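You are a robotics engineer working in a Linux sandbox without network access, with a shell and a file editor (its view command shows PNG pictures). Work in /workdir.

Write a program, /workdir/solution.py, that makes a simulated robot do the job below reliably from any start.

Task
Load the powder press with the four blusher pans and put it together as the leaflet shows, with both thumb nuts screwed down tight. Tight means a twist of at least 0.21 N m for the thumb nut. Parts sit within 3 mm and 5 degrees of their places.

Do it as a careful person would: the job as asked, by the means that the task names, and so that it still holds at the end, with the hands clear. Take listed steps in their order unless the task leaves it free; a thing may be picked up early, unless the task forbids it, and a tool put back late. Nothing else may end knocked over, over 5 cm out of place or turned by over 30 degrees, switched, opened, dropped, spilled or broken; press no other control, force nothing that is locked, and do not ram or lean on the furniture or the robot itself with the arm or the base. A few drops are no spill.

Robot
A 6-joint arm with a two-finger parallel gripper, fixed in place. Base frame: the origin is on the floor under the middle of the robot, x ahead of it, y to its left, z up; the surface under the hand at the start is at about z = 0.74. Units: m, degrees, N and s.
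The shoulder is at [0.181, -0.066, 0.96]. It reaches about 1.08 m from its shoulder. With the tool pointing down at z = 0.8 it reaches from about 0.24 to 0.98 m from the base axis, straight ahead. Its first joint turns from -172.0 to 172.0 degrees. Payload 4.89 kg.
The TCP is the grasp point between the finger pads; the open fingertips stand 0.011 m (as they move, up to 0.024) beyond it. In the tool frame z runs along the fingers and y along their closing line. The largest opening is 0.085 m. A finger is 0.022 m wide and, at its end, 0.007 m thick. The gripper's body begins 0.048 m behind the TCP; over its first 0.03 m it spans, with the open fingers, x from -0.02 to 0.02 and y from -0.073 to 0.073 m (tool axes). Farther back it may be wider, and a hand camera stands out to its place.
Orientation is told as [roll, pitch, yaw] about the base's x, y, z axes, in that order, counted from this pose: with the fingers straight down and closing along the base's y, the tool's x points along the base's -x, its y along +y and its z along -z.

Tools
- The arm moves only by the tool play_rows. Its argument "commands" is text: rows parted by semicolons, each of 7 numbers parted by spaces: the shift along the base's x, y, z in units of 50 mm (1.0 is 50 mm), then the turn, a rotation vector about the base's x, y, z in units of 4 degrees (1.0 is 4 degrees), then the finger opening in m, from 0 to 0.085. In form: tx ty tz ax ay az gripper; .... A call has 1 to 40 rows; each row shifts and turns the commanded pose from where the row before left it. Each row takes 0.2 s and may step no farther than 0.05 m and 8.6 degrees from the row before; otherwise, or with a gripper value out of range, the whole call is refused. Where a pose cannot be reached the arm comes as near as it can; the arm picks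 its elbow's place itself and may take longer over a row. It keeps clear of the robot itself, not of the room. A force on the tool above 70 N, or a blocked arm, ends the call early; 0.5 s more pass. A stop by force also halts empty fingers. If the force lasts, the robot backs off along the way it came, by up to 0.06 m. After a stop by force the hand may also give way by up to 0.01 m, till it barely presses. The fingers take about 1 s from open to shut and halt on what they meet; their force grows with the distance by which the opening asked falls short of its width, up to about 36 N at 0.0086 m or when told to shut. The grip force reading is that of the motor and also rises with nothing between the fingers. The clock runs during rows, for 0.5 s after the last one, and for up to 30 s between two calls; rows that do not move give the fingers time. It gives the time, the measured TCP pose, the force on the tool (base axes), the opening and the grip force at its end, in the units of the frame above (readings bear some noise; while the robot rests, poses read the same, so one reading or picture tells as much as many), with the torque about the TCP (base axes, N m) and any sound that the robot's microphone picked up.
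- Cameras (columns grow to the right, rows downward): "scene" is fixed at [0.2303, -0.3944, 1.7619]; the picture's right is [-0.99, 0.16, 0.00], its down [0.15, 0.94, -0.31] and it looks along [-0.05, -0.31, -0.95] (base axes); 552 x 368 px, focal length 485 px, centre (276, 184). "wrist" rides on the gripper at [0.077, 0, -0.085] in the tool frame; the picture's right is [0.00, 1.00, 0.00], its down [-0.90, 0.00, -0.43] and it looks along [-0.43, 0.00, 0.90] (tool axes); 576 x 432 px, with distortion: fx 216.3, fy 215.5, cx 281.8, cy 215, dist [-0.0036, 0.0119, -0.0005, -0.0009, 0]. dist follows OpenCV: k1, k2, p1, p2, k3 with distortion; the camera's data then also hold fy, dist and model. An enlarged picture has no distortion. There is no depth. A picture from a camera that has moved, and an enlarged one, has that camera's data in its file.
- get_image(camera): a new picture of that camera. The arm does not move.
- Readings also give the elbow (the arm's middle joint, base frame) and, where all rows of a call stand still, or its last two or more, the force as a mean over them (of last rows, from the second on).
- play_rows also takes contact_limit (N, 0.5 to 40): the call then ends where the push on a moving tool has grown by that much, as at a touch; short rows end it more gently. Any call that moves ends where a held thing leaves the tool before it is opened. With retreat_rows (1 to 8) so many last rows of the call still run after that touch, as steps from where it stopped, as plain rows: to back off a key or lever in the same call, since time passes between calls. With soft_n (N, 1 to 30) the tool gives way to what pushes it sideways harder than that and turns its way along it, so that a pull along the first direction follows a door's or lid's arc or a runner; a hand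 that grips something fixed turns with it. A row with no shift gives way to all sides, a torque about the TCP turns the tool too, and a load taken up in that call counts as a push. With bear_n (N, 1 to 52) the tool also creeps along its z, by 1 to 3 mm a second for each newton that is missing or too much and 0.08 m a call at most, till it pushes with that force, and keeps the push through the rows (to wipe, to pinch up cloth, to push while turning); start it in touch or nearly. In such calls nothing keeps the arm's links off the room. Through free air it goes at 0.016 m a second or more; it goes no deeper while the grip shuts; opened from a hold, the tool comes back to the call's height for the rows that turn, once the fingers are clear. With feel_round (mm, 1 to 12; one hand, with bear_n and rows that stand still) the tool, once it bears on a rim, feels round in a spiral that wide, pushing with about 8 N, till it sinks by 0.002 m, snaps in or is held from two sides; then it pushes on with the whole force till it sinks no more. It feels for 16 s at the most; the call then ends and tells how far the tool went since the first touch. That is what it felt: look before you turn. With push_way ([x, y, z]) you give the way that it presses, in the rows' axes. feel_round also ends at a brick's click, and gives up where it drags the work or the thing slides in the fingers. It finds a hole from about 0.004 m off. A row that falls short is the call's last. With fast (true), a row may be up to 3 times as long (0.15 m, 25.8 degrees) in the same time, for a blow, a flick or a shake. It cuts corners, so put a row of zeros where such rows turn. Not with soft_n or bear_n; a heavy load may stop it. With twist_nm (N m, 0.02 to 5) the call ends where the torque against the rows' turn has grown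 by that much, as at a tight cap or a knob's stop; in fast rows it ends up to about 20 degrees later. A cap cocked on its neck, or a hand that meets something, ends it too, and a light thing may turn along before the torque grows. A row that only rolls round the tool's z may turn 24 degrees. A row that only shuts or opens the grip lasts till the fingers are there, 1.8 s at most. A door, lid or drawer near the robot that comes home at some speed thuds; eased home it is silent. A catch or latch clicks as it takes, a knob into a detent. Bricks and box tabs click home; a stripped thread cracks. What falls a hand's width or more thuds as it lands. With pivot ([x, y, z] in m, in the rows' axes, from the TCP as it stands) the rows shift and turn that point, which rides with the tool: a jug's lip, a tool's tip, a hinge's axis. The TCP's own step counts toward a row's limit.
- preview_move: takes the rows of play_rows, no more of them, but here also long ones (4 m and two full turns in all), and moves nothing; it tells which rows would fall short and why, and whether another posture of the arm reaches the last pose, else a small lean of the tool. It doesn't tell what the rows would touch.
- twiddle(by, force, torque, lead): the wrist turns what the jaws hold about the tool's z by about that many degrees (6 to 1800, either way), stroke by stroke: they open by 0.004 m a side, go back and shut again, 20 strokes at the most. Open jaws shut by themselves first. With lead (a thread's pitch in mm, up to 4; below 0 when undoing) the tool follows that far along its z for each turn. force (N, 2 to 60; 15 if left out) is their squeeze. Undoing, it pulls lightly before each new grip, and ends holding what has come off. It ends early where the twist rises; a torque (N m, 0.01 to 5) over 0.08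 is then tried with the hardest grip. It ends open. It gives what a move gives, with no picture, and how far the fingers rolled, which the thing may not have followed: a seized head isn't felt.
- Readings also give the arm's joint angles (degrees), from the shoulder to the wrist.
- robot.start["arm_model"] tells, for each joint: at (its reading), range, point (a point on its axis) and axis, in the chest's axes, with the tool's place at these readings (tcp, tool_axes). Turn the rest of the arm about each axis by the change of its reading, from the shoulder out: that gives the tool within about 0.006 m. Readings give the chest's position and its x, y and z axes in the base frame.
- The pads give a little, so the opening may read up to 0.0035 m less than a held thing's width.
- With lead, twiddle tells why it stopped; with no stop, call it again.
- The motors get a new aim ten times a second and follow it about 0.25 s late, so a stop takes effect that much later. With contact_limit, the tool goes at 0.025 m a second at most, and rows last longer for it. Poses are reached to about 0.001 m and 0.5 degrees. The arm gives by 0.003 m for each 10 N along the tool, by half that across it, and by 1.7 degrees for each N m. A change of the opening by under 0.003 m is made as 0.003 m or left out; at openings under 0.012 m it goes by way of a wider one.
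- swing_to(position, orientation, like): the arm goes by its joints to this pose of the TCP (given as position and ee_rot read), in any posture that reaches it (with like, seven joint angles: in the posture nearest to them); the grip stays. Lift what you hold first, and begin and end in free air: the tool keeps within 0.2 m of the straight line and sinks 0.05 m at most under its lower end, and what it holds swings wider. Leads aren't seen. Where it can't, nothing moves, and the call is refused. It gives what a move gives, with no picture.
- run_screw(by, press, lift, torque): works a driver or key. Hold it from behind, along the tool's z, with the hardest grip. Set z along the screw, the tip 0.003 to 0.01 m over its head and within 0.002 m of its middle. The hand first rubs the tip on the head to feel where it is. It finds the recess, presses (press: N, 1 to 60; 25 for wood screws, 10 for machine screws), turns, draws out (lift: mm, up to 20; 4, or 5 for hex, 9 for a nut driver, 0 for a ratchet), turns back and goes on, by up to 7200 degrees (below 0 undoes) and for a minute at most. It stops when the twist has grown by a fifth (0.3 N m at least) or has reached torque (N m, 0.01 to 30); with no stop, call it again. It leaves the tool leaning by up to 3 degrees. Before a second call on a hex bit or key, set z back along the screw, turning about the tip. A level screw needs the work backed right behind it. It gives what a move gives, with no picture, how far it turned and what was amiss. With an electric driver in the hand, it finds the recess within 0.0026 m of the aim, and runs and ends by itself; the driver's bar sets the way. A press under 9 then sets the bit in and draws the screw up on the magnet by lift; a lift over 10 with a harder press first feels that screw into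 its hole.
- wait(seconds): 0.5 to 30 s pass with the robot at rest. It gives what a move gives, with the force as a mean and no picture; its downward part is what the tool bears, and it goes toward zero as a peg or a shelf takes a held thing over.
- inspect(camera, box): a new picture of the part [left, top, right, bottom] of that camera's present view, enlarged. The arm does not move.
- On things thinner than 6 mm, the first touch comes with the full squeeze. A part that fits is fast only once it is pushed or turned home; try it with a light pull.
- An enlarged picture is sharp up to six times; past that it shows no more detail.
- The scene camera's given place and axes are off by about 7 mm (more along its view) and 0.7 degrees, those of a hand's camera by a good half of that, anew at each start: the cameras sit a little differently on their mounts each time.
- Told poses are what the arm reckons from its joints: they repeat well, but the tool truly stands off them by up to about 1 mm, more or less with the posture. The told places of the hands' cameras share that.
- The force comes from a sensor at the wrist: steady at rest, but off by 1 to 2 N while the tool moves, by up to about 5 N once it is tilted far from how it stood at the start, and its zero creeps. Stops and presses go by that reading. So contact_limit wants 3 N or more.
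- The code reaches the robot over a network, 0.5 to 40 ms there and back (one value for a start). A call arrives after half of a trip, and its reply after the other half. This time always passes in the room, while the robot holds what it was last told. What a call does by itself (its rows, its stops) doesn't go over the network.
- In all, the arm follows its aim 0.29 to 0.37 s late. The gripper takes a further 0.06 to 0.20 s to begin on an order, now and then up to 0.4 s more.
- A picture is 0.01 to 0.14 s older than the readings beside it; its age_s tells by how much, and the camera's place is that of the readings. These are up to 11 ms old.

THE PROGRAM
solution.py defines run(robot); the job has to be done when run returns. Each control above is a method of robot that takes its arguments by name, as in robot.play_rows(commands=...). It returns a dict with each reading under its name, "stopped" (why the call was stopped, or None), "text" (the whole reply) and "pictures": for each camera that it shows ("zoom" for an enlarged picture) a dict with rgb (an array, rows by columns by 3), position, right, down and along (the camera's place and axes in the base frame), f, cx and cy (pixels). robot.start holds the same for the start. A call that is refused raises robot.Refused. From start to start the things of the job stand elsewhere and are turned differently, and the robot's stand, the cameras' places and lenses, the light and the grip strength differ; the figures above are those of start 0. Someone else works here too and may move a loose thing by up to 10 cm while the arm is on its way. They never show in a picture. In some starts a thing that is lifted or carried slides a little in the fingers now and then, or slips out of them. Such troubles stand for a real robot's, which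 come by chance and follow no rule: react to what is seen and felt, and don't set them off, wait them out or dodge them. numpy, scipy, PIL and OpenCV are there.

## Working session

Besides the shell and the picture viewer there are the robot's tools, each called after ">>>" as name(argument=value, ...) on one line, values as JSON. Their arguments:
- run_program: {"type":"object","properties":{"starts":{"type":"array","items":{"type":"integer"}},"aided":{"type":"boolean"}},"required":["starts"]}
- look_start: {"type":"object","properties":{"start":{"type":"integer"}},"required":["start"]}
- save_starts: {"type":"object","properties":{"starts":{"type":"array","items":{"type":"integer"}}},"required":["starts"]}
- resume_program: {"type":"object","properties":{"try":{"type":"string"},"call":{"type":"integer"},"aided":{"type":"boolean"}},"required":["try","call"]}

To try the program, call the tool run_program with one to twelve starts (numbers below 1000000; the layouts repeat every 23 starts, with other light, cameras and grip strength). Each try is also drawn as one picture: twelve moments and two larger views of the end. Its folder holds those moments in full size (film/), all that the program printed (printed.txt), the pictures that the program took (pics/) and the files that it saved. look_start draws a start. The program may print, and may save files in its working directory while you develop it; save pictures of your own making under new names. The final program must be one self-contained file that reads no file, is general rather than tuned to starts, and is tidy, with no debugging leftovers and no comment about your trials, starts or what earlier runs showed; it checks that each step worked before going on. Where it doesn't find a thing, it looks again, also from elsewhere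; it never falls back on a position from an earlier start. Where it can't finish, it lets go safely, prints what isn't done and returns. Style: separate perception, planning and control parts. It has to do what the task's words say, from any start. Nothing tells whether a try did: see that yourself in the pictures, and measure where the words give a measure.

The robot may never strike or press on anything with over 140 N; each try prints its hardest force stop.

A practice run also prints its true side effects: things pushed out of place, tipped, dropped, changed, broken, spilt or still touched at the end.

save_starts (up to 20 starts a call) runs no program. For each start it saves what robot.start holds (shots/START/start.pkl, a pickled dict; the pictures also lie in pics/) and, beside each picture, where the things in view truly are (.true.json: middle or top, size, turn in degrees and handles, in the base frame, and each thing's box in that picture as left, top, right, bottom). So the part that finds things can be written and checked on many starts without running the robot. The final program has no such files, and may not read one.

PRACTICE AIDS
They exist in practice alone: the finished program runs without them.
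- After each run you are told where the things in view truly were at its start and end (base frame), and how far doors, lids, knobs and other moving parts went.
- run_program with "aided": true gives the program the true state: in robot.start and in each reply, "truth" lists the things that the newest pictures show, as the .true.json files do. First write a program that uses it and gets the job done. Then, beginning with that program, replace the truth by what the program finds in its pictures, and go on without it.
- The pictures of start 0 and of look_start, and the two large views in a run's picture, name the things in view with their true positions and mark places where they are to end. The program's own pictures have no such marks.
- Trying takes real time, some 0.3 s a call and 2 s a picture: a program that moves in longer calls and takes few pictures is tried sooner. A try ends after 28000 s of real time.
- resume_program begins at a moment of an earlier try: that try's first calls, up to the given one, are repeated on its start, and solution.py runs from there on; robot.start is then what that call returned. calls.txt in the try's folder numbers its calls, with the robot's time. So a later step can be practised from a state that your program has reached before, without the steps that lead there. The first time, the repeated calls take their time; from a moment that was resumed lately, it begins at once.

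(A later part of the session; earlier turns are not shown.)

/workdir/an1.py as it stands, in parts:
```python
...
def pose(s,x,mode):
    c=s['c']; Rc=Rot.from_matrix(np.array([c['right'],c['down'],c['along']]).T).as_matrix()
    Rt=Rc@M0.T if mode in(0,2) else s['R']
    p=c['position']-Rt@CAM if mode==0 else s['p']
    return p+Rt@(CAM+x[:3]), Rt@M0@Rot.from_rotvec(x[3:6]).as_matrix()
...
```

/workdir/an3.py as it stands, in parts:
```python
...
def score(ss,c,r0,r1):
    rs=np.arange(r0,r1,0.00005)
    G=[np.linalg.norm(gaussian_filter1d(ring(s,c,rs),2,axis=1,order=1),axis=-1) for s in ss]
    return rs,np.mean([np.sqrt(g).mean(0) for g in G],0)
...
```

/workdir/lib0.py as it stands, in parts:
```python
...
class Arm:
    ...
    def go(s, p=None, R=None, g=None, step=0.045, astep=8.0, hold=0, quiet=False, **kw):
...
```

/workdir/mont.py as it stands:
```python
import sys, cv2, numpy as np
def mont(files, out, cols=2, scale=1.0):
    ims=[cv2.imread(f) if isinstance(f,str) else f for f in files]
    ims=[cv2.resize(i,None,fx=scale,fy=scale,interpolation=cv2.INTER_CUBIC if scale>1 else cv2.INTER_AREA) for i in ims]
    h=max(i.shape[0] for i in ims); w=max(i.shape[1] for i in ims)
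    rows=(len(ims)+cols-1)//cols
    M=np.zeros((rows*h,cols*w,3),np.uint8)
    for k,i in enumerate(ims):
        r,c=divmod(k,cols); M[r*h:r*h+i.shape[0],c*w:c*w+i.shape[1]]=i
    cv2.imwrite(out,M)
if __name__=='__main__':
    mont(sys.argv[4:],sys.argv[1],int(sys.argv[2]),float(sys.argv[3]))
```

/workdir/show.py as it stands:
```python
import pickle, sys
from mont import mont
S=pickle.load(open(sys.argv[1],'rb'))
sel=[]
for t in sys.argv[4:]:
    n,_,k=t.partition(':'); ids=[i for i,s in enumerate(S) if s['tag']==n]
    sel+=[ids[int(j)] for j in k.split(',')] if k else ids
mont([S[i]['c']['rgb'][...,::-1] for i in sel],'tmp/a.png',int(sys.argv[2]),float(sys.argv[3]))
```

```bash
cd /workdir; python3 show.py runs/007_start0/shots.pkl 4 0.72 nest:0 nestW:0 washer:0 nut:0,1 stud:0,1 studW:0 bar:0 guide:0 punch:0,1 fingers:0,1 cal:0,5; cat runs/009_start0/printed.txt | cut -c1-700 | head -20
```

```text
t: 474.3 | position: [0.092, -0.7072, 0.8537] | ee_rot: [0.3, 0.7, -90.4] | contact_force: [0.1, 0.1, 0.1] | mean force: [0.01, 0.2, -0.06] | torque: [-0.01, 0.02, 0.0] | width: 0.0474 | grip_force: 0.0 | joint angles: [-98.4, 37.8, 0.0, 82.7, 119.7, 89.8, -8.0] | fingers rolled: 720.0 | strokes: 6
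[]
real 119.39885020256042 ['stopped', 'text', 't', 'position', 'ee_rot', 'contact_force', 'mean force', 'torque', 'width', 'grip_force', 'joint angles', 'elbow', 'chest position', 'chest axes', 'fingers rolled', 'strokes', 'truth', 'pictures']
t: 527.7 | position: [0.092, -0.7067, 0.8515] | ee_rot: [1.0, 1.4, -90.3] | contact_force: [0.1, -0.4, -0.1] | mean force: [0.19, -0.18, -0.1] | torque: [0.07, 0.01, 0.01] | width: 0.0474 | grip_force: 0.2 | joint angles: [-98.6, 38.1, 0.0, 82.3, 118.8, 89.2, -8.3] | fingers rolled: 720.0 | strokes: 6
[]
real 123.22589325904846 ['stopped', 'text', 't', 'position', 'ee_rot', 'contact_force', 'mean force', 'torque', 'width', 'grip_force', 'joint angles', 'elbow', 'chest position', 'chest axes', 'fingers rolled', 'strokes', 'truth', 'pictures']
t: 582.4 | position: [0.0919, -0.708, 0.8494] | ee_rot: [0.8, 1.5, -89.9] | contact_force: [0.0, 0.1, 0.1] | mean force: [0.03, -0.01, -0.07] | torque: [0.0, 0.0, 0.0] | width: 0.0474 | grip_force: 0.1 | joint angles: [-98.5, 38.5, 0.0, 81.9, 118.8, 89.4, -8.6] | fingers rolled: 720.0 | strokes: 6
[]
real 137.6506142616272 ['stopped', 'text', 't', 'position', 'ee_rot', 'contact_force', 'mean force', 'torque', 'width', 'grip_force', 'joint angles', 'elbow', 'chest position', 'chest axes', 'fingers rolled', 'strokes', 'truth', 'pictures']
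t: 595.6 | position: [0.0918, -0.7079, 0.8494] | ee_rot: [0.5, 1.8, -106.4] | contact_force: [0.0, -0.2, -0.4] | mean force: [0.05, -0.14, -0.15] | torque: [0.06, 0.02, 0.02] | width: 0.0474 | grip_force: 0.0 | joint angles: [-98.6, 38.5, 0.0, 81.9, 118.7, 89.3, 7.8] | fingers rolled: 9.0 | strokes: 2 | stopped: the twist at the wrist rose to the torque asked for
[]
real 34.266709327697754 ['stopped', 'text', 't', 'position', 'ee_rot', 'contact_force', 'mean force', 'torque', 'width', 'grip_force', 'joint angles', 'elbow', 'chest position', 'chest axes', 'fingers rolled', 'strokes', 'truth', 'pictures']
go [ 0.0918 -0.7079  0.8894] -> [0.0918, -0.7083, 0.8897] [0.5, 1.8, -106.4] F [-0.3, 0.2, -0.3] T [-0.01, -0.05, -0.01] w 0.0442 0.0  
Traceback (most recent call last):
  File "solution.py", line 56, in run
    a.go(a.p+[0,0,.04]); a.zoom([0.092,-.707,.83],4)
```

View /workdir/tmp/a.png

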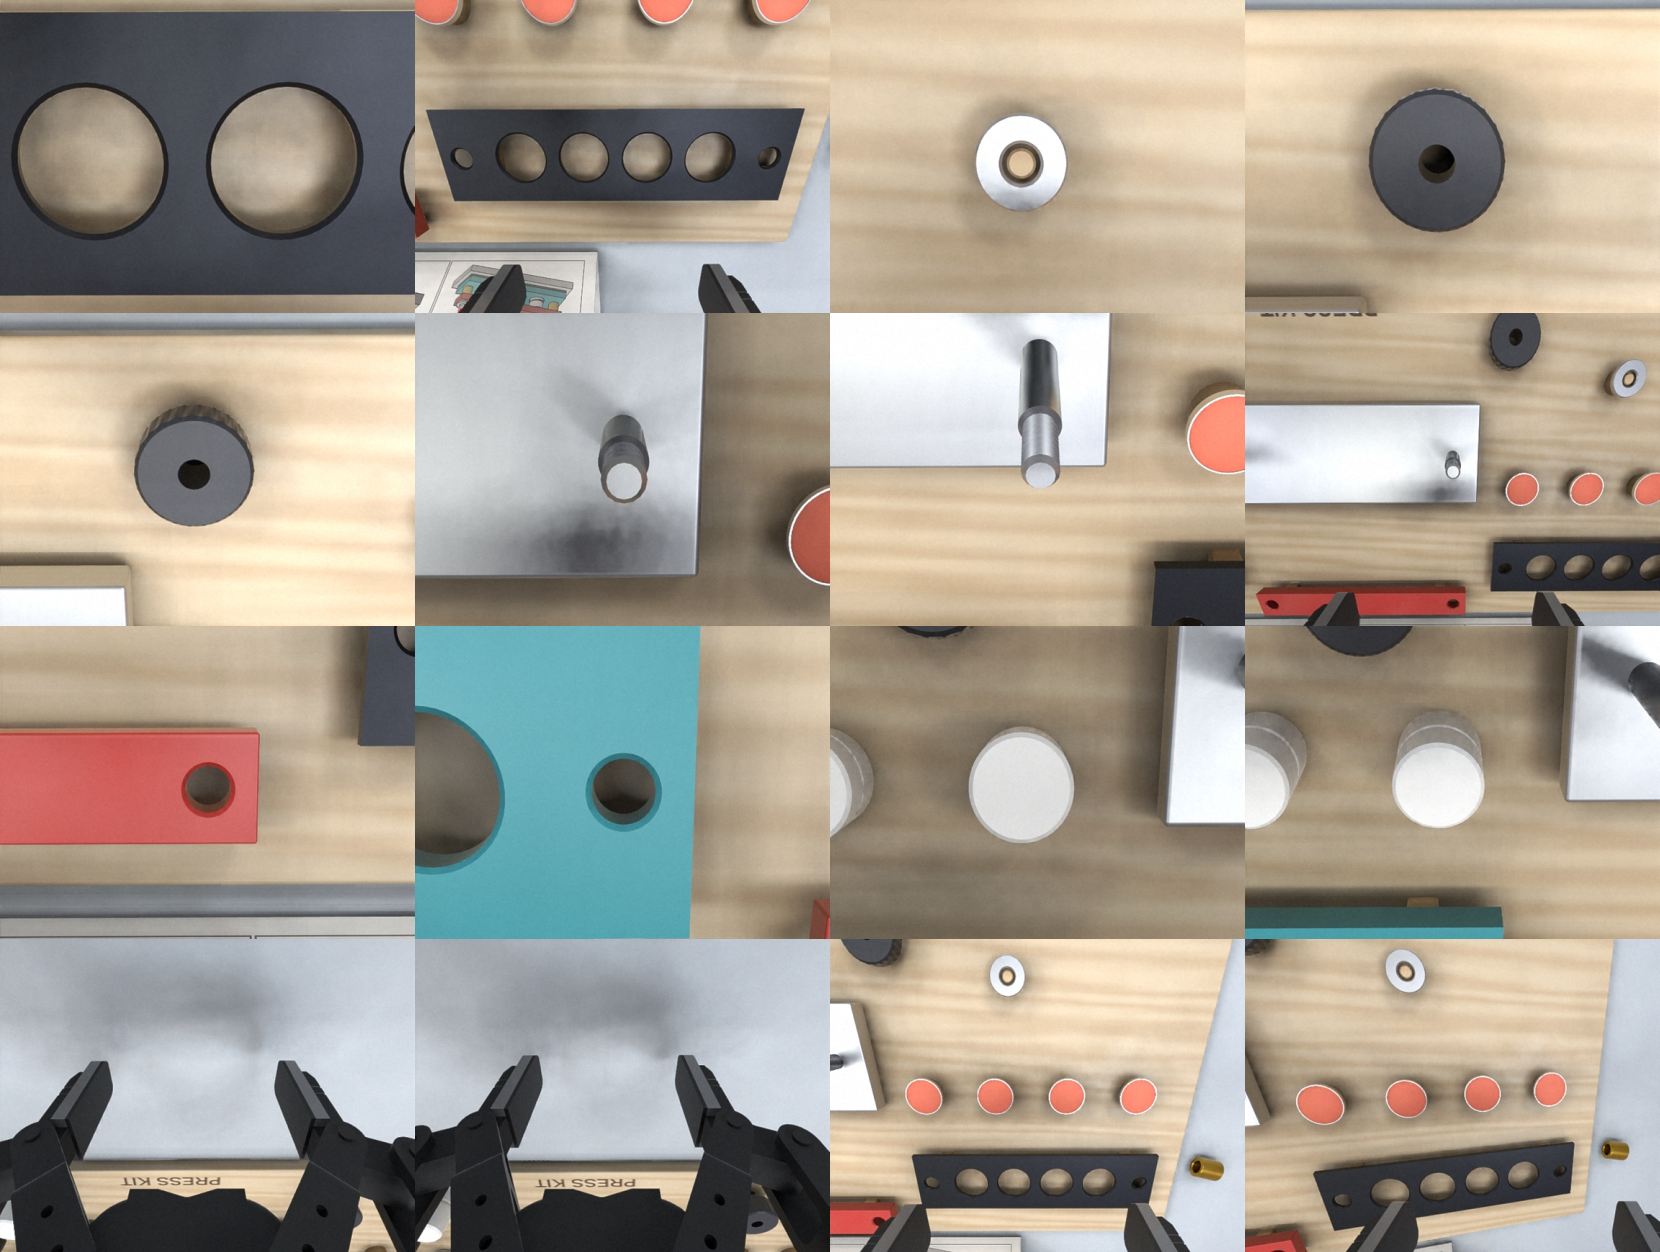

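```bash
cd /workdir; python3 show.py runs/008_start0/shots.pkl 4 0.72 nest_air:0 nest_hoverW:0 pan_grip:0 pan_air:0 guide_hoverW:0 punch_air:0 punch_hover:0 punch_rel:0 sleeve_top:0 sleeve_air:0 sleeve_hover:0 bar_hoverW:0 washer_air:0 washer_hover:0 nut_air:0 nut_hover:0; python3 - <<'E'
import pickle
S=pickle.load(open('/workdir/runs/008_start0/shots.pkl','rb'))
print([ (i,s['tag']) for i,s in enumerate(S)])
print({k:(v if k!='rgb' else v.shape) for k,v in S[0]['c'].items()})
E
```

```text
[(0, 'nest_grip'), (1, 'nest_air'), (2, 'nest_top'), (3, 'nest_hover'), (4, 'nest_hoverW'), (5, 'nest_rel'), (6, 'pan_grip'), (7, 'pan_air'), (8, 'pan_top'), (9, 'pan_hover'), (10, 'pan_hoverW'), (11, 'pan_rel'), (12, 'pan_grip'), (13, 'pan_air'), (14, 'pan_top'), (15, 'pan_hover'), (16, 'pan_hoverW'), (17, 'pan_rel'), (18, 'pan_grip'), (19, 'pan_air'), (20, 'pan_top'), (21, 'pan_hover'), (22, 'pan_hoverW'), (23, 'pan_rel'), (24, 'pan_grip'), (25, 'pan_air'), (26, 'pan_top'), (27, 'pan_hover'), (28, 'pan_hoverW'), (29, 'pan_rel'), (30, 'guide_grip'), (31, 'guide_air'), (32, 'guide_top'), (33, 'guide_hover'), (34, 'guide_hoverW'), (35, 'guide_rel'), (36, 'punch_grip'), (37, 'punch_air'), (38, 'punch_top'), (39, 'punch_hover'), (40, 'punch_hoverW'), (41, 'punch_rel'), (42, 'punch_grip'), (43, 'punch_air'), (44, 'punch_top'), (45, 'punch_hover'), (46, 'punch_hoverW'), (47, 'punch_rel'), (48, 'punch_grip'), (49, 'punch_air'), (50, 'punch_top'), (51, 'punch_hover'), (52, 'punch_hoverW'), (53, 'punch_rel'), (54, 'sleeve_grip'), (55, 'sleeve_air'), (56, 'sleeve_top'), (57, 'sleeve_hover'), (58, 'sleeve_hoverW'), (59, 'sleeve_rel'), (60, 'bar_grip'), (61, 'bar_air'), (62, 'bar_top'), (63, 'bar_hover'), (64, 'bar_hoverW'), (65, 'bar_rel'), (66, 'washer_grip'), (67, 'washer_air'), (68, 'washer_top'),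 (69, 'washer_hover'), (70, 'washer_hoverW'), (71, 'washer_rel'), (72, 'washer_grip'), (73, 'washer_air'), (74, 'washer_top'), (75, 'washer_hover'), (76, 'washer_hoverW'), (77, 'washer_rel'), (78, 'nut_grip'), (79, 'nut_air'), (80, 'nut_top'), (81, 'nut_hover'), (82, 'nut_hoverW')]
{'position': array([ 0.3271, -0.8076,  0.8638]), 'right': array([ 1.e-03,  1.e+00, -5.e-04]), 'down': array([ 9.026e-01, -7.000e-04,  4.304e-01]), 'along': array([ 4.304e-01, -9.000e-04, -9.026e-01]), 'f': 864.6, 'cx': 286.6, 'cy': 52.9, 'age_s': 0.05, 'rgb': (435, 576, 3)}
```

View /workdir/tmp/a.png

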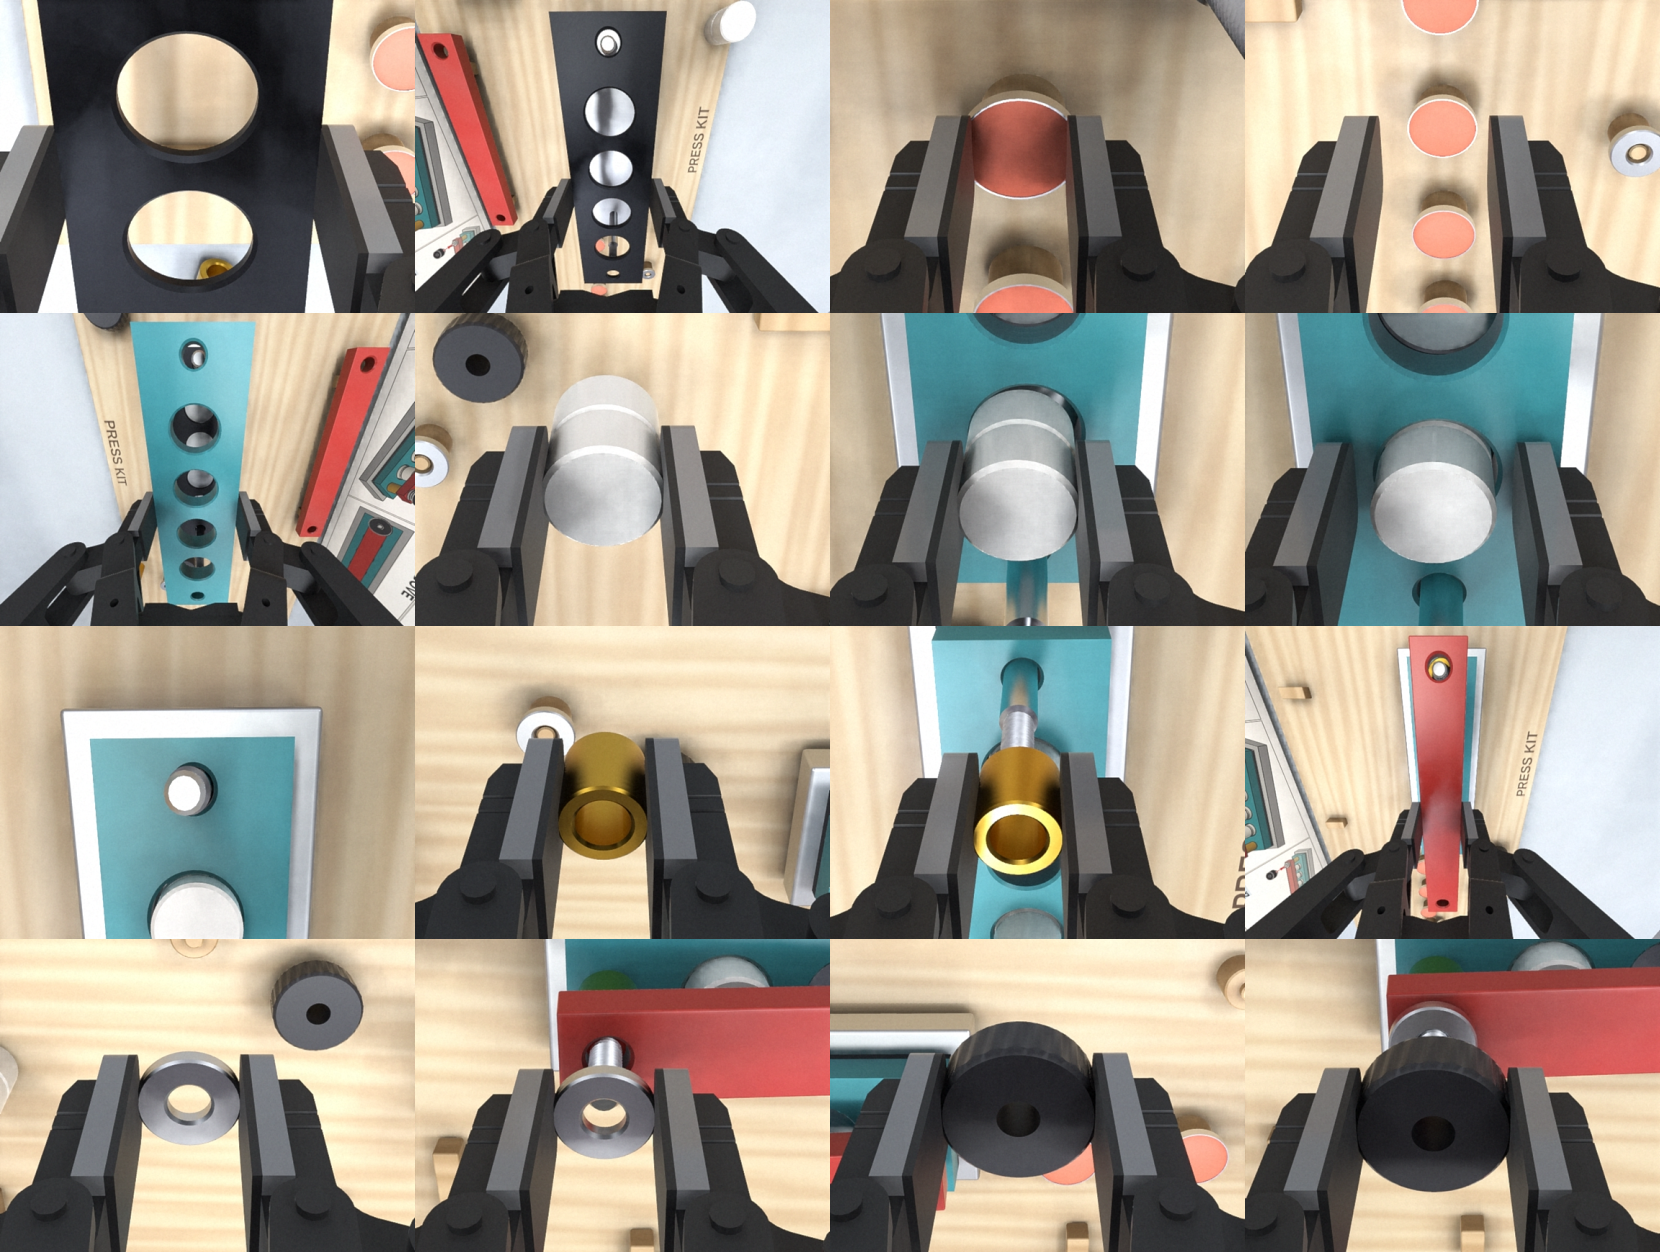

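```bash
mkdir -p /workdir/src; cd /workdir/src; cat > a_model.py <<'E'
"""Load the powder press with four blusher pans and screw it together.

Sections: geometry, the kit's parts, perception, planning, control and the job.
Lengths are in millimetres and angles in degrees; metres appear only at the robot's interface.
"""
import itertools
from dataclasses import dataclass, field

import cv2
import numpy as np
from scipy.optimize import least_squares
from scipy.spatial.transform import Rotation

# ======================================================================== geometry

EYE = np.eye(3)
UP = EYE[2]


def unit(v):
    return v / np.maximum(np.linalg.norm(v, axis=-1, keepdims=True), 1e-9)


def wrap(angle):
    return (angle + 180.0) % 360.0 - 180.0


def rotation(vector):
    return Rotation.from_rotvec(vector, degrees=True).as_matrix()


def rotation_vector(matrix):
    return Rotation.from_matrix(matrix).as_rotvec(degrees=True)


def heading(v):
    return np.degrees(np.arctan2(v[1], v[0]))


def angle_between(a, b):
    return np.degrees(np.arccos(np.clip(unit(a) @ unit(b), -1.0, 1.0)))


def apart(a, b):
    """Distance between two points seen from above."""
    return np.hypot(a[0] - b[0], a[1] - b[1])


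def grid(*axes):
    return np.stack(np.meshgrid(*axes, indexing='ij'), -1).reshape(-1, len(axes))


class Pose:
    """A rigid placement: origin p and axes R (as columns)."""

    def __init__(self, p=(0, 0, 0), R=EYE):
        self.p, self.R = np.array(p, float), np.array(R, float)
        self.x, self.y, self.z = self.R.T

    def __matmul__(self, other):
        return Pose(self.apply(other.p), self.R @ other.R)

    def apply(self, points):
        return np.asarray(points) @ self.R.T + self.p

    def local(self, points):
        return (points - self.p) @ self.R

    def inverse(self):
        return Pose(-self.p @ self.R, self.R.T)

    def shifted(self, shift):
        return Pose(self.p + shift, self.R)

    def turned(self, vector):
        return Pose(self.p, rotation(vector) @ self.R)

    def at_height(self, z):
        return Pose((*self.p[:2], z), self.R)


def flat(p, yaw=0.0):
    return Pose(p, rotation(UP * yaw))


@dataclass
class Solid:
    """A box, or a cylinder along its own z, given by its centre pose and half sizes."""
    pose: Pose
    half: np.ndarray
    round: bool = False

    def placed(self, pose):
        return Solid(pose @ self.pose, self.half, self.round)

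    def distance(self, points):
        """Signed distance of points from the surface."""
        q = self.pose.local(points)
        if self.round:
            out = np.stack([np.hypot(q[..., 0], q[..., 1]), abs(q[..., 2])], -1) - self.half[1:]
        else:
            out = abs(q) - self.half
        return np.linalg.norm(np.maximum(out, 0), axis=-1) + np.minimum(out.max(-1), 0)

    def hides(self, points, eye):
        """Which points lie behind this solid as seen from eye; a chamfer's depth is let pass."""
        start = self.pose.local(points)
        way = unit(self.pose.local(eye) - start) + 1e-9
        half = self.half - 0.05
        ends = np.stack([(-half - start) / way, (half - start) / way])
        enter, leave = ends.min(0).max(-1), ends.max(0).min(-1)
        if self.round:
            a, b = (way[:, :2] ** 2).sum(1), (way * start)[:, :2].sum(1)
            root = np.sqrt(np.maximum(b * b - a * ((start[:, :2] ** 2).sum(1) - half[0] ** 2), 0))
            enter, leave = np.maximum(enter, (-b - root) / a), np.minimum(leave, (-b + root) / a)
        return (leave > enter) & (leave > 1.5) & (enter < np.linalg.norm(eye - points, axis=1))

    def surface(self, step):
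        """Points spread over the surface."""
        x, y, z = (np.linspace(-h, h, int(2 * h / step) + 2) for h in self.half)
        points = grid(x, y, z)
        points = points[(abs(points) > self.half - 1e-6).any(1)]
        if self.round:
            points[:, :2] = unit(points[:, :2]) * abs(points[:, :2]).max(1, keepdims=True)
        return self.pose.apply(points)


def box(xs, ys, zs):
    spans = np.array([xs, ys, zs], float)
    return Solid(Pose(spans.mean(1)), abs(spans[:, 1] - spans[:, 0]) / 2)


def block(length, width, height):
    return Solid(Pose(), np.array([length, width, height]) / 2)


def drum(diameter, bottom, top, x=0.0):
    return Solid(Pose((x, 0, (bottom + top) / 2)), np.array([diameter, diameter, top - bottom]) / 2, True)


def ring(diameter, z, x=0.0):
    """Points and tangents (side by side in rows of six) of a level circle."""
    a = np.linspace(0, 2 * np.pi, 4 * int(3 + diameter / 5), endpoint=False)
    cos, sin = np.cos(a), np.sin(a)
    return np.stack([x + cos * diameter / 2, sin * diameter / 2, 0 * a + z, -sin, cos, 0 * a], 1)


def line(start, end, step):
    start, end = np.array(start, float), np.array(end, float)
    count = max(3, int(np.linalg.norm(end - start) / step))
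    points = start + np.outer((np.arange(count) + 0.5) / count, end - start)
    return np.hstack([points, np.tile(unit(end - start), (count, 1))])


def outline(length, width, z, step=6.0):
    corners = [(sx * length / 2, sy * width / 2, z) for sx, sy in ((1, 1), (-1, 1), (-1, -1), (1, -1))]
    return np.vstack([line(a, b, step) for a, b in zip(corners, corners[1:] + corners[:1])])


# ======================================================================== the kit's parts

@dataclass(eq=False)
class Kind:
    """The shape of a part, about the centre of its body; the first solid is the one to grip."""
    name: str
    height: float
    solids: list
    marks: list
    colour: str
    depth: float = 0.0          # how far below the top the fingertips reach in a grip
    stand: float = 0.0          # height of the holder on which it is laid out
    either_way: bool = False    # whether it may be fitted upside down

    def __post_init__(self):
        self.marks = np.vstack(self.marks)
        self.round = self.solids[0].round
        self.length, self.width = 2 * self.solids[0].half[:2]

    def edges(self, eye):
        """Points and tangents of its rims and of its round sides' outlines as seen from eye."""
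        edges = [self.marks]
        for solid in self.solids:
            toward = solid.pose.local(eye) * (1, 1, 0)
            radius, span = solid.half[0], np.linalg.norm(toward)
            if solid.round and solid.half[2] > 3 and span > 2 * radius:
                for side in (-1, 1):
                    swing = side * np.degrees(np.arccos(radius / span))
                    middle = solid.pose.p + rotation(UP * swing) @ unit(toward) * radius
                    edges.append(line(middle - UP * solid.half[2], middle + UP * solid.half[2], 3.0))
        return np.vstack(edges)


POCKETS = (-54.0, -18.0, 18.0, 54.0)
STUDS = (-88.0, 88.0)
STUD_TIP = 73.0
SHOULDER_OF_STUD = 48.0
GROOVE = -3.0


def plate(name, width, height, pocket, colour, depth):
    holes = [(x, 11.0) for x in STUDS] + [(x, pocket) for x in POCKETS if pocket]
    marks = [outline(200, width, height / 2), outline(200, width, -height / 2)]
    marks += [ring(d + 2 * c, height / 2 - 1 + c, x) for x, d in holes for c in (0, 1)]
    return Kind(name, height, [block(200, width, height)], marks, colour, depth, stand=10, either_way=False)


BOARD = Kind('board', 9, [block(700, 270, 9)], [outline(700, 270, 4.5, 12)], 'wood')
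BASE = Kind('press base', 16,
            [block(216, 72, 16)] + [drum(10, 8, SHOULDER_OF_STUD, x) for x in STUDS]
            + [drum(8, SHOULDER_OF_STUD, STUD_TIP, x) for x in STUDS],
            [outline(214.4, 70.4, 8), outline(216, 72, 7.2), outline(216, 72, -7.2)]
            + [ring(d, z, x) for x in STUDS for d, z in ((6, STUD_TIP), (8, STUD_TIP - 1))],
            'steel', depth=13)
NEST = plate('nest plate', 52, 4, 27.0, 'black', depth=5)
GUIDE = plate('guide plate', 52, 12, 25.7, 'teal', depth=9)
BAR = plate('pressure bar', 26, 12, None, 'red', depth=9)
PAN = Kind('blusher pan', 4.5, [drum(26.2, -2.25, 2.25)],
           [ring(26.2, 2.25), ring(24.8, 2.0), ring(26.2, -2.25)], 'red', depth=4.8, stand=12)
PUNCH = Kind('punch', 30, [drum(24.7, -15, 15)],
             [ring(d, s * z) for s in (-1, 1) for d, z in ((22.7, 15), (24.7, 14))], 'white', depth=13)
SLEEVE = Kind('stop sleeve', 20, [drum(18, -10, 10)],
              [ring(d, s * z) for s in (-1, 1) for d, z in ((17.6, 10), (12.4, 10))], 'brass',
              depth=12, either_way=True)
WASHER = Kind('thick washer', 4, [drum(22, -2, 2)],
              [ring(21.4, 2), ring(10.5, 2), ring(9, 1.3), ring(22, -1.6)], 'steel',
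              depth=4.8, stand=12, either_way=True)
NUT = Kind('thumb nut', 18, [drum(32, -3, 9), drum(16, -9, -3)],
           [ring(30.4, 9), ring(32, 8.2), ring(8.6, 9), ring(32, -2.2)], 'black', depth=10)


@dataclass(eq=False)
class Part:
    kind: Kind
    pose: Pose
    score: float = 0.0      # how well its edges matched the pictures
    fitted: bool = False    # whether it sits in the press

    def solids(self):
        return [solid.placed(self.pose) for solid in self.kind.solids]

    @property
    def lying(self):
        return abs(self.pose.z[2]) < 0.7

    @property
    def upright(self):
        return self.pose.z[2] > 0.7 or (self.kind.either_way and not self.lying)


# ======================================================================== the hand

TOOL_DOWN = np.diag([-1.0, 1.0, -1.0])
CAMERA_MOUNT = Pose((77, 0, -85), rotation((0, -25.45, 0)) @ rotation((0, 0, 90)))
FINGER_HALF = 11.0


def finger_reach(opening):
    """How far the fingertips stand beyond the TCP."""
    return np.interp(opening, (0, 18, 26, 34, 52, 72, 85), (24.0, 24.3, 24.0, 23.2, 20.8, 15.5, 10.8))


def hand_solids(opening):
    """Boxes round the fingers, the gripper, the wrist and the camera, in the tool frame."""
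    tip, gap = finger_reach(opening), opening / 2
    fingers = [((-FINGER_HALF, FINGER_HALF), 8, (tip - 18, tip)),
               ((-14, 14), 17, (tip - 40, tip - 18)),
               ((-20, 20), min(42, 75 - gap), (-78, tip - 40))]
    return ([box(xs, (s * gap, s * (gap + thick)), zs) for xs, thick, zs in fingers for s in (-1, 1)]
            + [box((-20, 20), (-45, 45), (-78, -48)), box((-42, 42), (-48, 48), (-190, -78)),
               box((-60, 60), (-60, 60), (-300, -190)), box((45, 108), (-25, 25), (-125, -66))])
E
cat > b_vision.py <<'E'


# ======================================================================== perception

class View:
    """A picture with the pose of its camera and the solids that stand in its way."""

    def __init__(self, picture, camera, screens=()):
        self.rgb = picture['rgb'].astype(np.float32)
        self.camera, self.screens = camera, list(screens)
        self.f = picture['f']
        self.centre = np.array([picture['cx'], picture['cy']]) - 0.5
        self.size = np.array(self.rgb.shape[1::-1])
        self.tone = np.log(cv2.GaussianBlur(self.rgb, (0, 0), 0.8) + 25)
        self._grain = {}

    def project(self, points):
        q = self.camera.local(points)
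        return self.centre + self.f * q[..., :2] / np.maximum(q[..., 2:], 1.0)

    def pixel(self, point):
        """The length that one pixel covers at a point."""
        return max(self.camera.local(point)[2], 30.0) / self.f

    def sample(self, image, points, border=cv2.BORDER_REPLICATE):
        """Values of an image at a two-dimensional array of points."""
        return cv2.remap(image, self.project(points).astype(np.float32), None, cv2.INTER_LINEAR,
                         borderMode=border)

    def sees(self, points, solids=()):
        uv = self.project(points)
        seen = ((uv > 3) & (uv < self.size - 4)).all(1)
        for solid in (*self.screens, *solids):
            seen[seen] = ~solid.hides(points[seen], self.camera.p)
        return seen

    def grain(self, blur):
        """Edge direction (as a doubled angle) times edge strength, spread over `blur` pixels."""
        blur = max(round(2 * blur) / 2, 0.5)
        if blur not in self._grain:
            gx, gy = (cv2.Sobel(self.tone, cv2.CV_32F, *d) / 4 for d in ((1, 0), (0, 1)))
            xx, yy, xy = (gx * gx).mean(2), (gy * gy).mean(2), (gx * gy).mean(2)
            field = np.dstack([xx - yy, 2 * xy]) / (xx + yy + (2 * FAINT_EDGE) ** 2)[..., None]
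            self._grain[blur] = cv2.GaussianBlur(field, (0, 0), blur)
        return self._grain[blur]


FAINT_EDGE = 0.035


def visible_edges(part, view, screens=()):
    """Points and tangents, in the base frame, of the part's edges that the view shows."""
    edges = part.kind.edges(part.pose.local(view.camera.p))
    points, tangents = part.pose.apply(edges[:, :3]), edges[:, 3:] @ part.pose.R.T
    seen = view.sees(points, [*part.solids(), *screens])
    return points[seen], tangents[seen]


def edge_offsets(view, points, tangents, spread):
    """Search across each model edge: the search directions, the offsets found and their weights."""
    normals = unit(np.cross(tangents, points - view.camera.p))
    pixel = view.pixel(points.mean(0))
    spread = max(spread, 0.9 * pixel)
    steps = np.arange(-int(3 * spread / pixel) - 2, int(3 * spread / pixel) + 3) * pixel
    across = points[:, None] + steps[:, None] * normals[:, None]
    tones = sum(view.sample(view.tone, across + k * pixel * tangents[:, None]) for k in (-1.5, 0, 1.5)) / 3
    slope = np.sqrt(((tones[:, 2:] - tones[:, :-2]) ** 2).mean(2))
    before, here, after = slope[:, :-2], slope[:, 1:-1], slope[:, 2:]
    peaks = (here > before) & (here >= after)
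    places = steps[2:-2] + pixel * np.clip((after - before) / (2 * (2 * here - before - after) + 1e-6), -1, 1)
    weights = peaks * here ** 2 / (here ** 2 + FAINT_EDGE ** 2) * np.exp(-0.5 * (places / spread) ** 2)
    offsets = (weights ** 2 * places).sum(1) / ((weights ** 2).sum(1) + 1e-9)
    return normals, offsets, weights.max(1), spread


def freedom(shift, rise, tilt, yaw):
    """The motions that a fit may make, as columns scaled by how far each is expected to go."""
    return np.diag([shift, shift, rise, tilt, tilt, yaw]).astype(float)


def refine(part, views, motions, screens=(), spreads=(1.2, 0.8, 0.5, 0.35, 0.25, 0.25)):
    """Move the part until its edges lie on those in the pictures; returns it with its score."""
    part, gone = Part(part.kind, part.pose, fitted=part.fitted), np.zeros(motions.shape[1])
    for spread in spreads:
        normal, right, matches = np.eye(len(gone)), -gone, []
        for view in views:
            points, tangents = visible_edges(part, view, screens)
            if len(points) < 6:
                continue
            normals, offsets, weights, used = edge_offsets(view, points, tangents, spread)
            slopes = np.hstack([normals, np.radians(np.cross(points - part.pose.p, normals))]) @ motions
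            weighted = slopes.T * weights / (2 * used) ** 2
            normal, right = normal + weighted @ slopes, right + weighted @ offsets
            matches.append(weights)
        if not matches:
            return Part(part.kind, part.pose)
        step = np.linalg.solve(normal, right)
        gone, move = gone + step, motions @ step
        part.pose = part.pose.shifted(move[:3]).turned(move[3:])
        matches = np.concatenate(matches)
        part.score = matches.sum() / (len(matches) + 5)
    return part


def sweep(part, views, shifts, blur, screens=()):
    """How well the part's edges agree with the pictures at each of many shifts."""
    total, count = np.zeros(len(shifts)), 5
    for view in views:
        points, tangents = visible_edges(part, view, screens)
        if len(points) < 6:
            continue
        keep = slice(None, None, 1 + len(points) // 150)
        points, tangents = points[keep], tangents[keep]
        dx, dy = unit(view.project(points + 0.1 * tangents) - view.project(points)).T
        field = view.sample(view.grain(blur / view.pixel(part.pose.p)), points + shifts[:, None],
                            cv2.BORDER_CONSTANT)
        total += field[..., 0] @ (dy * dy - dx * dx) - field[..., 1] @ (2 * dx * dy)
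        count += len(points)
    return total / count


def locate(guesses, views, reach, motions, screens=(), tries=2):
    """The best fit near any of the guessed parts, each searched up to `reach` sideways."""
    step = max(reach / 14, 0.7)
    span = np.arange(-int(reach / step), int(reach / step) + 1) * step
    shifts = grid(span, span, [0.0])
    found = []
    for guess in guesses:
        agreement = sweep(guess, views, shifts, 0.6 * step, screens)
        best = agreement.argmax()
        found.append((agreement[best], Part(guess.kind, guess.pose.shifted(shifts[best]), fitted=guess.fitted)))
    found.sort(key=lambda pair: -pair[0])
    spreads = (max(step, 1.0), 0.8, 0.5, 0.35, 0.25, 0.25)
    return max((refine(part, views, motions, screens, spreads) for _, part in found[:tries]),
               key=lambda part: part.score)
E
cd ..; cat > dv.py <<'E'
# development helpers: load the sources, draw fits
import pickle, glob, sys, time
import numpy as np, cv2
np.set_printoptions(precision=2,suppress=True,linewidth=170)
for f in sorted(glob.glob('/workdir/src/[a-e]_*.py')): exec(compile(open(f).read(),f,'exec'),globals())
from mont import mont
def draw(view, parts, screens=(), k=1, text=''):
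    im=cv2.resize(view.rgb.astype(np.uint8)[...,::-1],None,fx=k,fy=k,interpolation=cv2.INTER_CUBIC).copy()
    for p in parts:
        P,T=visible_edges(p,view,screens)
        for u,v in (view.project(P)+.5)*k-.5: cv2.circle(im,(int(round(u*8)),int(round(v*8))),8,(0,255,0),-1,cv2.LINE_AA,3)
    cv2.putText(im,text,(4,18),0,.55,(255,0,0),2)
    return im
def oldview(s,x0=np.load('/workdir/x0.npy')):
    c=s['c']; Rc=Rotation.from_matrix(np.array([c['right'],c['down'],c['along']]).T).as_matrix()
    tool=Pose(s['p']*1000,s['R']); mount=Pose(CAMERA_MOUNT.p+x0[:3]*1000,CAMERA_MOUNT.R@rotation(np.degrees(x0[3:6])))
    v=View(c,tool@mount,[h.placed(tool) for h in hand_solids(s['w']*1000)[:7]]); v.tool=tool; return v
def marks_report(part,views,groups=None):
    # mean outward offset per ring / outline
    k=part.kind; m=k.marks; key=[]
    for view in views:
        P=part.pose.apply(m[:,:3]); T=m[:,3:]@part.pose.R.T; seen=view.sees(P,part.solids())
        if seen.sum()<6: continue
        N,o,w,_=edge_offsets(view,P[seen],T[seen],0.35)
        out=np.cross(T[seen],part.pose.z); s=(N*out).sum(1); up=N@part.pose.z
        key+=list(zip(np.nonzero(seen)[0],s,up,o,w))
    key=np.array(key); a=0
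    for n in groups:
        sel=(key[:,0]>=a)&(key[:,0]<a+n); q=key[sel]
        if len(q)>5:
            sol=np.linalg.solve((q[:,1:3].T*q[:,4])@q[:,1:3]+np.eye(2)*.3,(q[:,1:3].T*q[:,4])@q[:,3])
            print('   mark',m[a,:3],'n',len(q),'w %.2f dr %.2f dz %.2f'%(q[:,4].mean(),*sol))
        a+=n
E
cat > t1.py <<'E'
from dv import *
print(CAMERA_MOUNT.R.T)
S=pickle.load(open('runs/007_start0/shots.pkl','rb'))
V=lambda *t:[oldview(s) for s in S if s['tag'] in t]
ims=[]
for kind,p,tags in [(NEST,(405,-807,761),('nest','nestW')),(GUIDE,(-45,-807,765),('guide','guideW')),(BAR,(180,-842,765),('bar','barW')),(BASE,(180,-707,757),('stud','studW')),(WASHER,(388,-657,763),('washer',)),(PUNCH,(36,-732,764),('punch',)),(PAN,(376,-732,763.3),('cal',))]:
    vs=V(*tags)[:6]; t=time.time()
    r=locate([Part(kind,flat(np.array(p)+(3,-4,0)))],vs,12,freedom(3,2,1,2*(not kind.round)))
    print(kind.name,len(vs),r.pose.p-p,rotation_vector(r.pose.R),round(r.score,2),round(time.time()-t,2))
    ims+=[draw(v,[r]) for v in vs[:2]]
mont(ims,'tmp/a.png',4,.75)
E
python3 t1.py
```

```text
[[ 0.    1.    0.  ]
 [-0.9   0.   -0.43]
 [-0.43  0.    0.9 ]]
nest plate 6 [0.14 0.11 0.13] [ 0.29 -0.23  0.07] 0.72 0.18
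guide plate 6 [-0.06  0.05  0.  ] [ 0.36 -0.15  0.11] 0.75 0.15
pressure bar 6 [-0.03 -0.25 -0.53] [-0.   -0.1   0.11] 0.74 0.13
press base 6 [ 0.24  0.13 -0.64] [ 0.13 -0.08 -0.06] 0.69 0.17
thick washer 3 [ 0.05 -0.14  0.07] [ 0.85 -0.14  0.  ] 0.81 0.06
punch 3 [ 0.14 -0.03  0.57] [-0.25 -0.2  -0.  ] 0.74 0.07
blusher pan 6 [ 0.04 -0.14 -0.25] [ 0.77 -0.21  0.  ] 0.74 0.11
```

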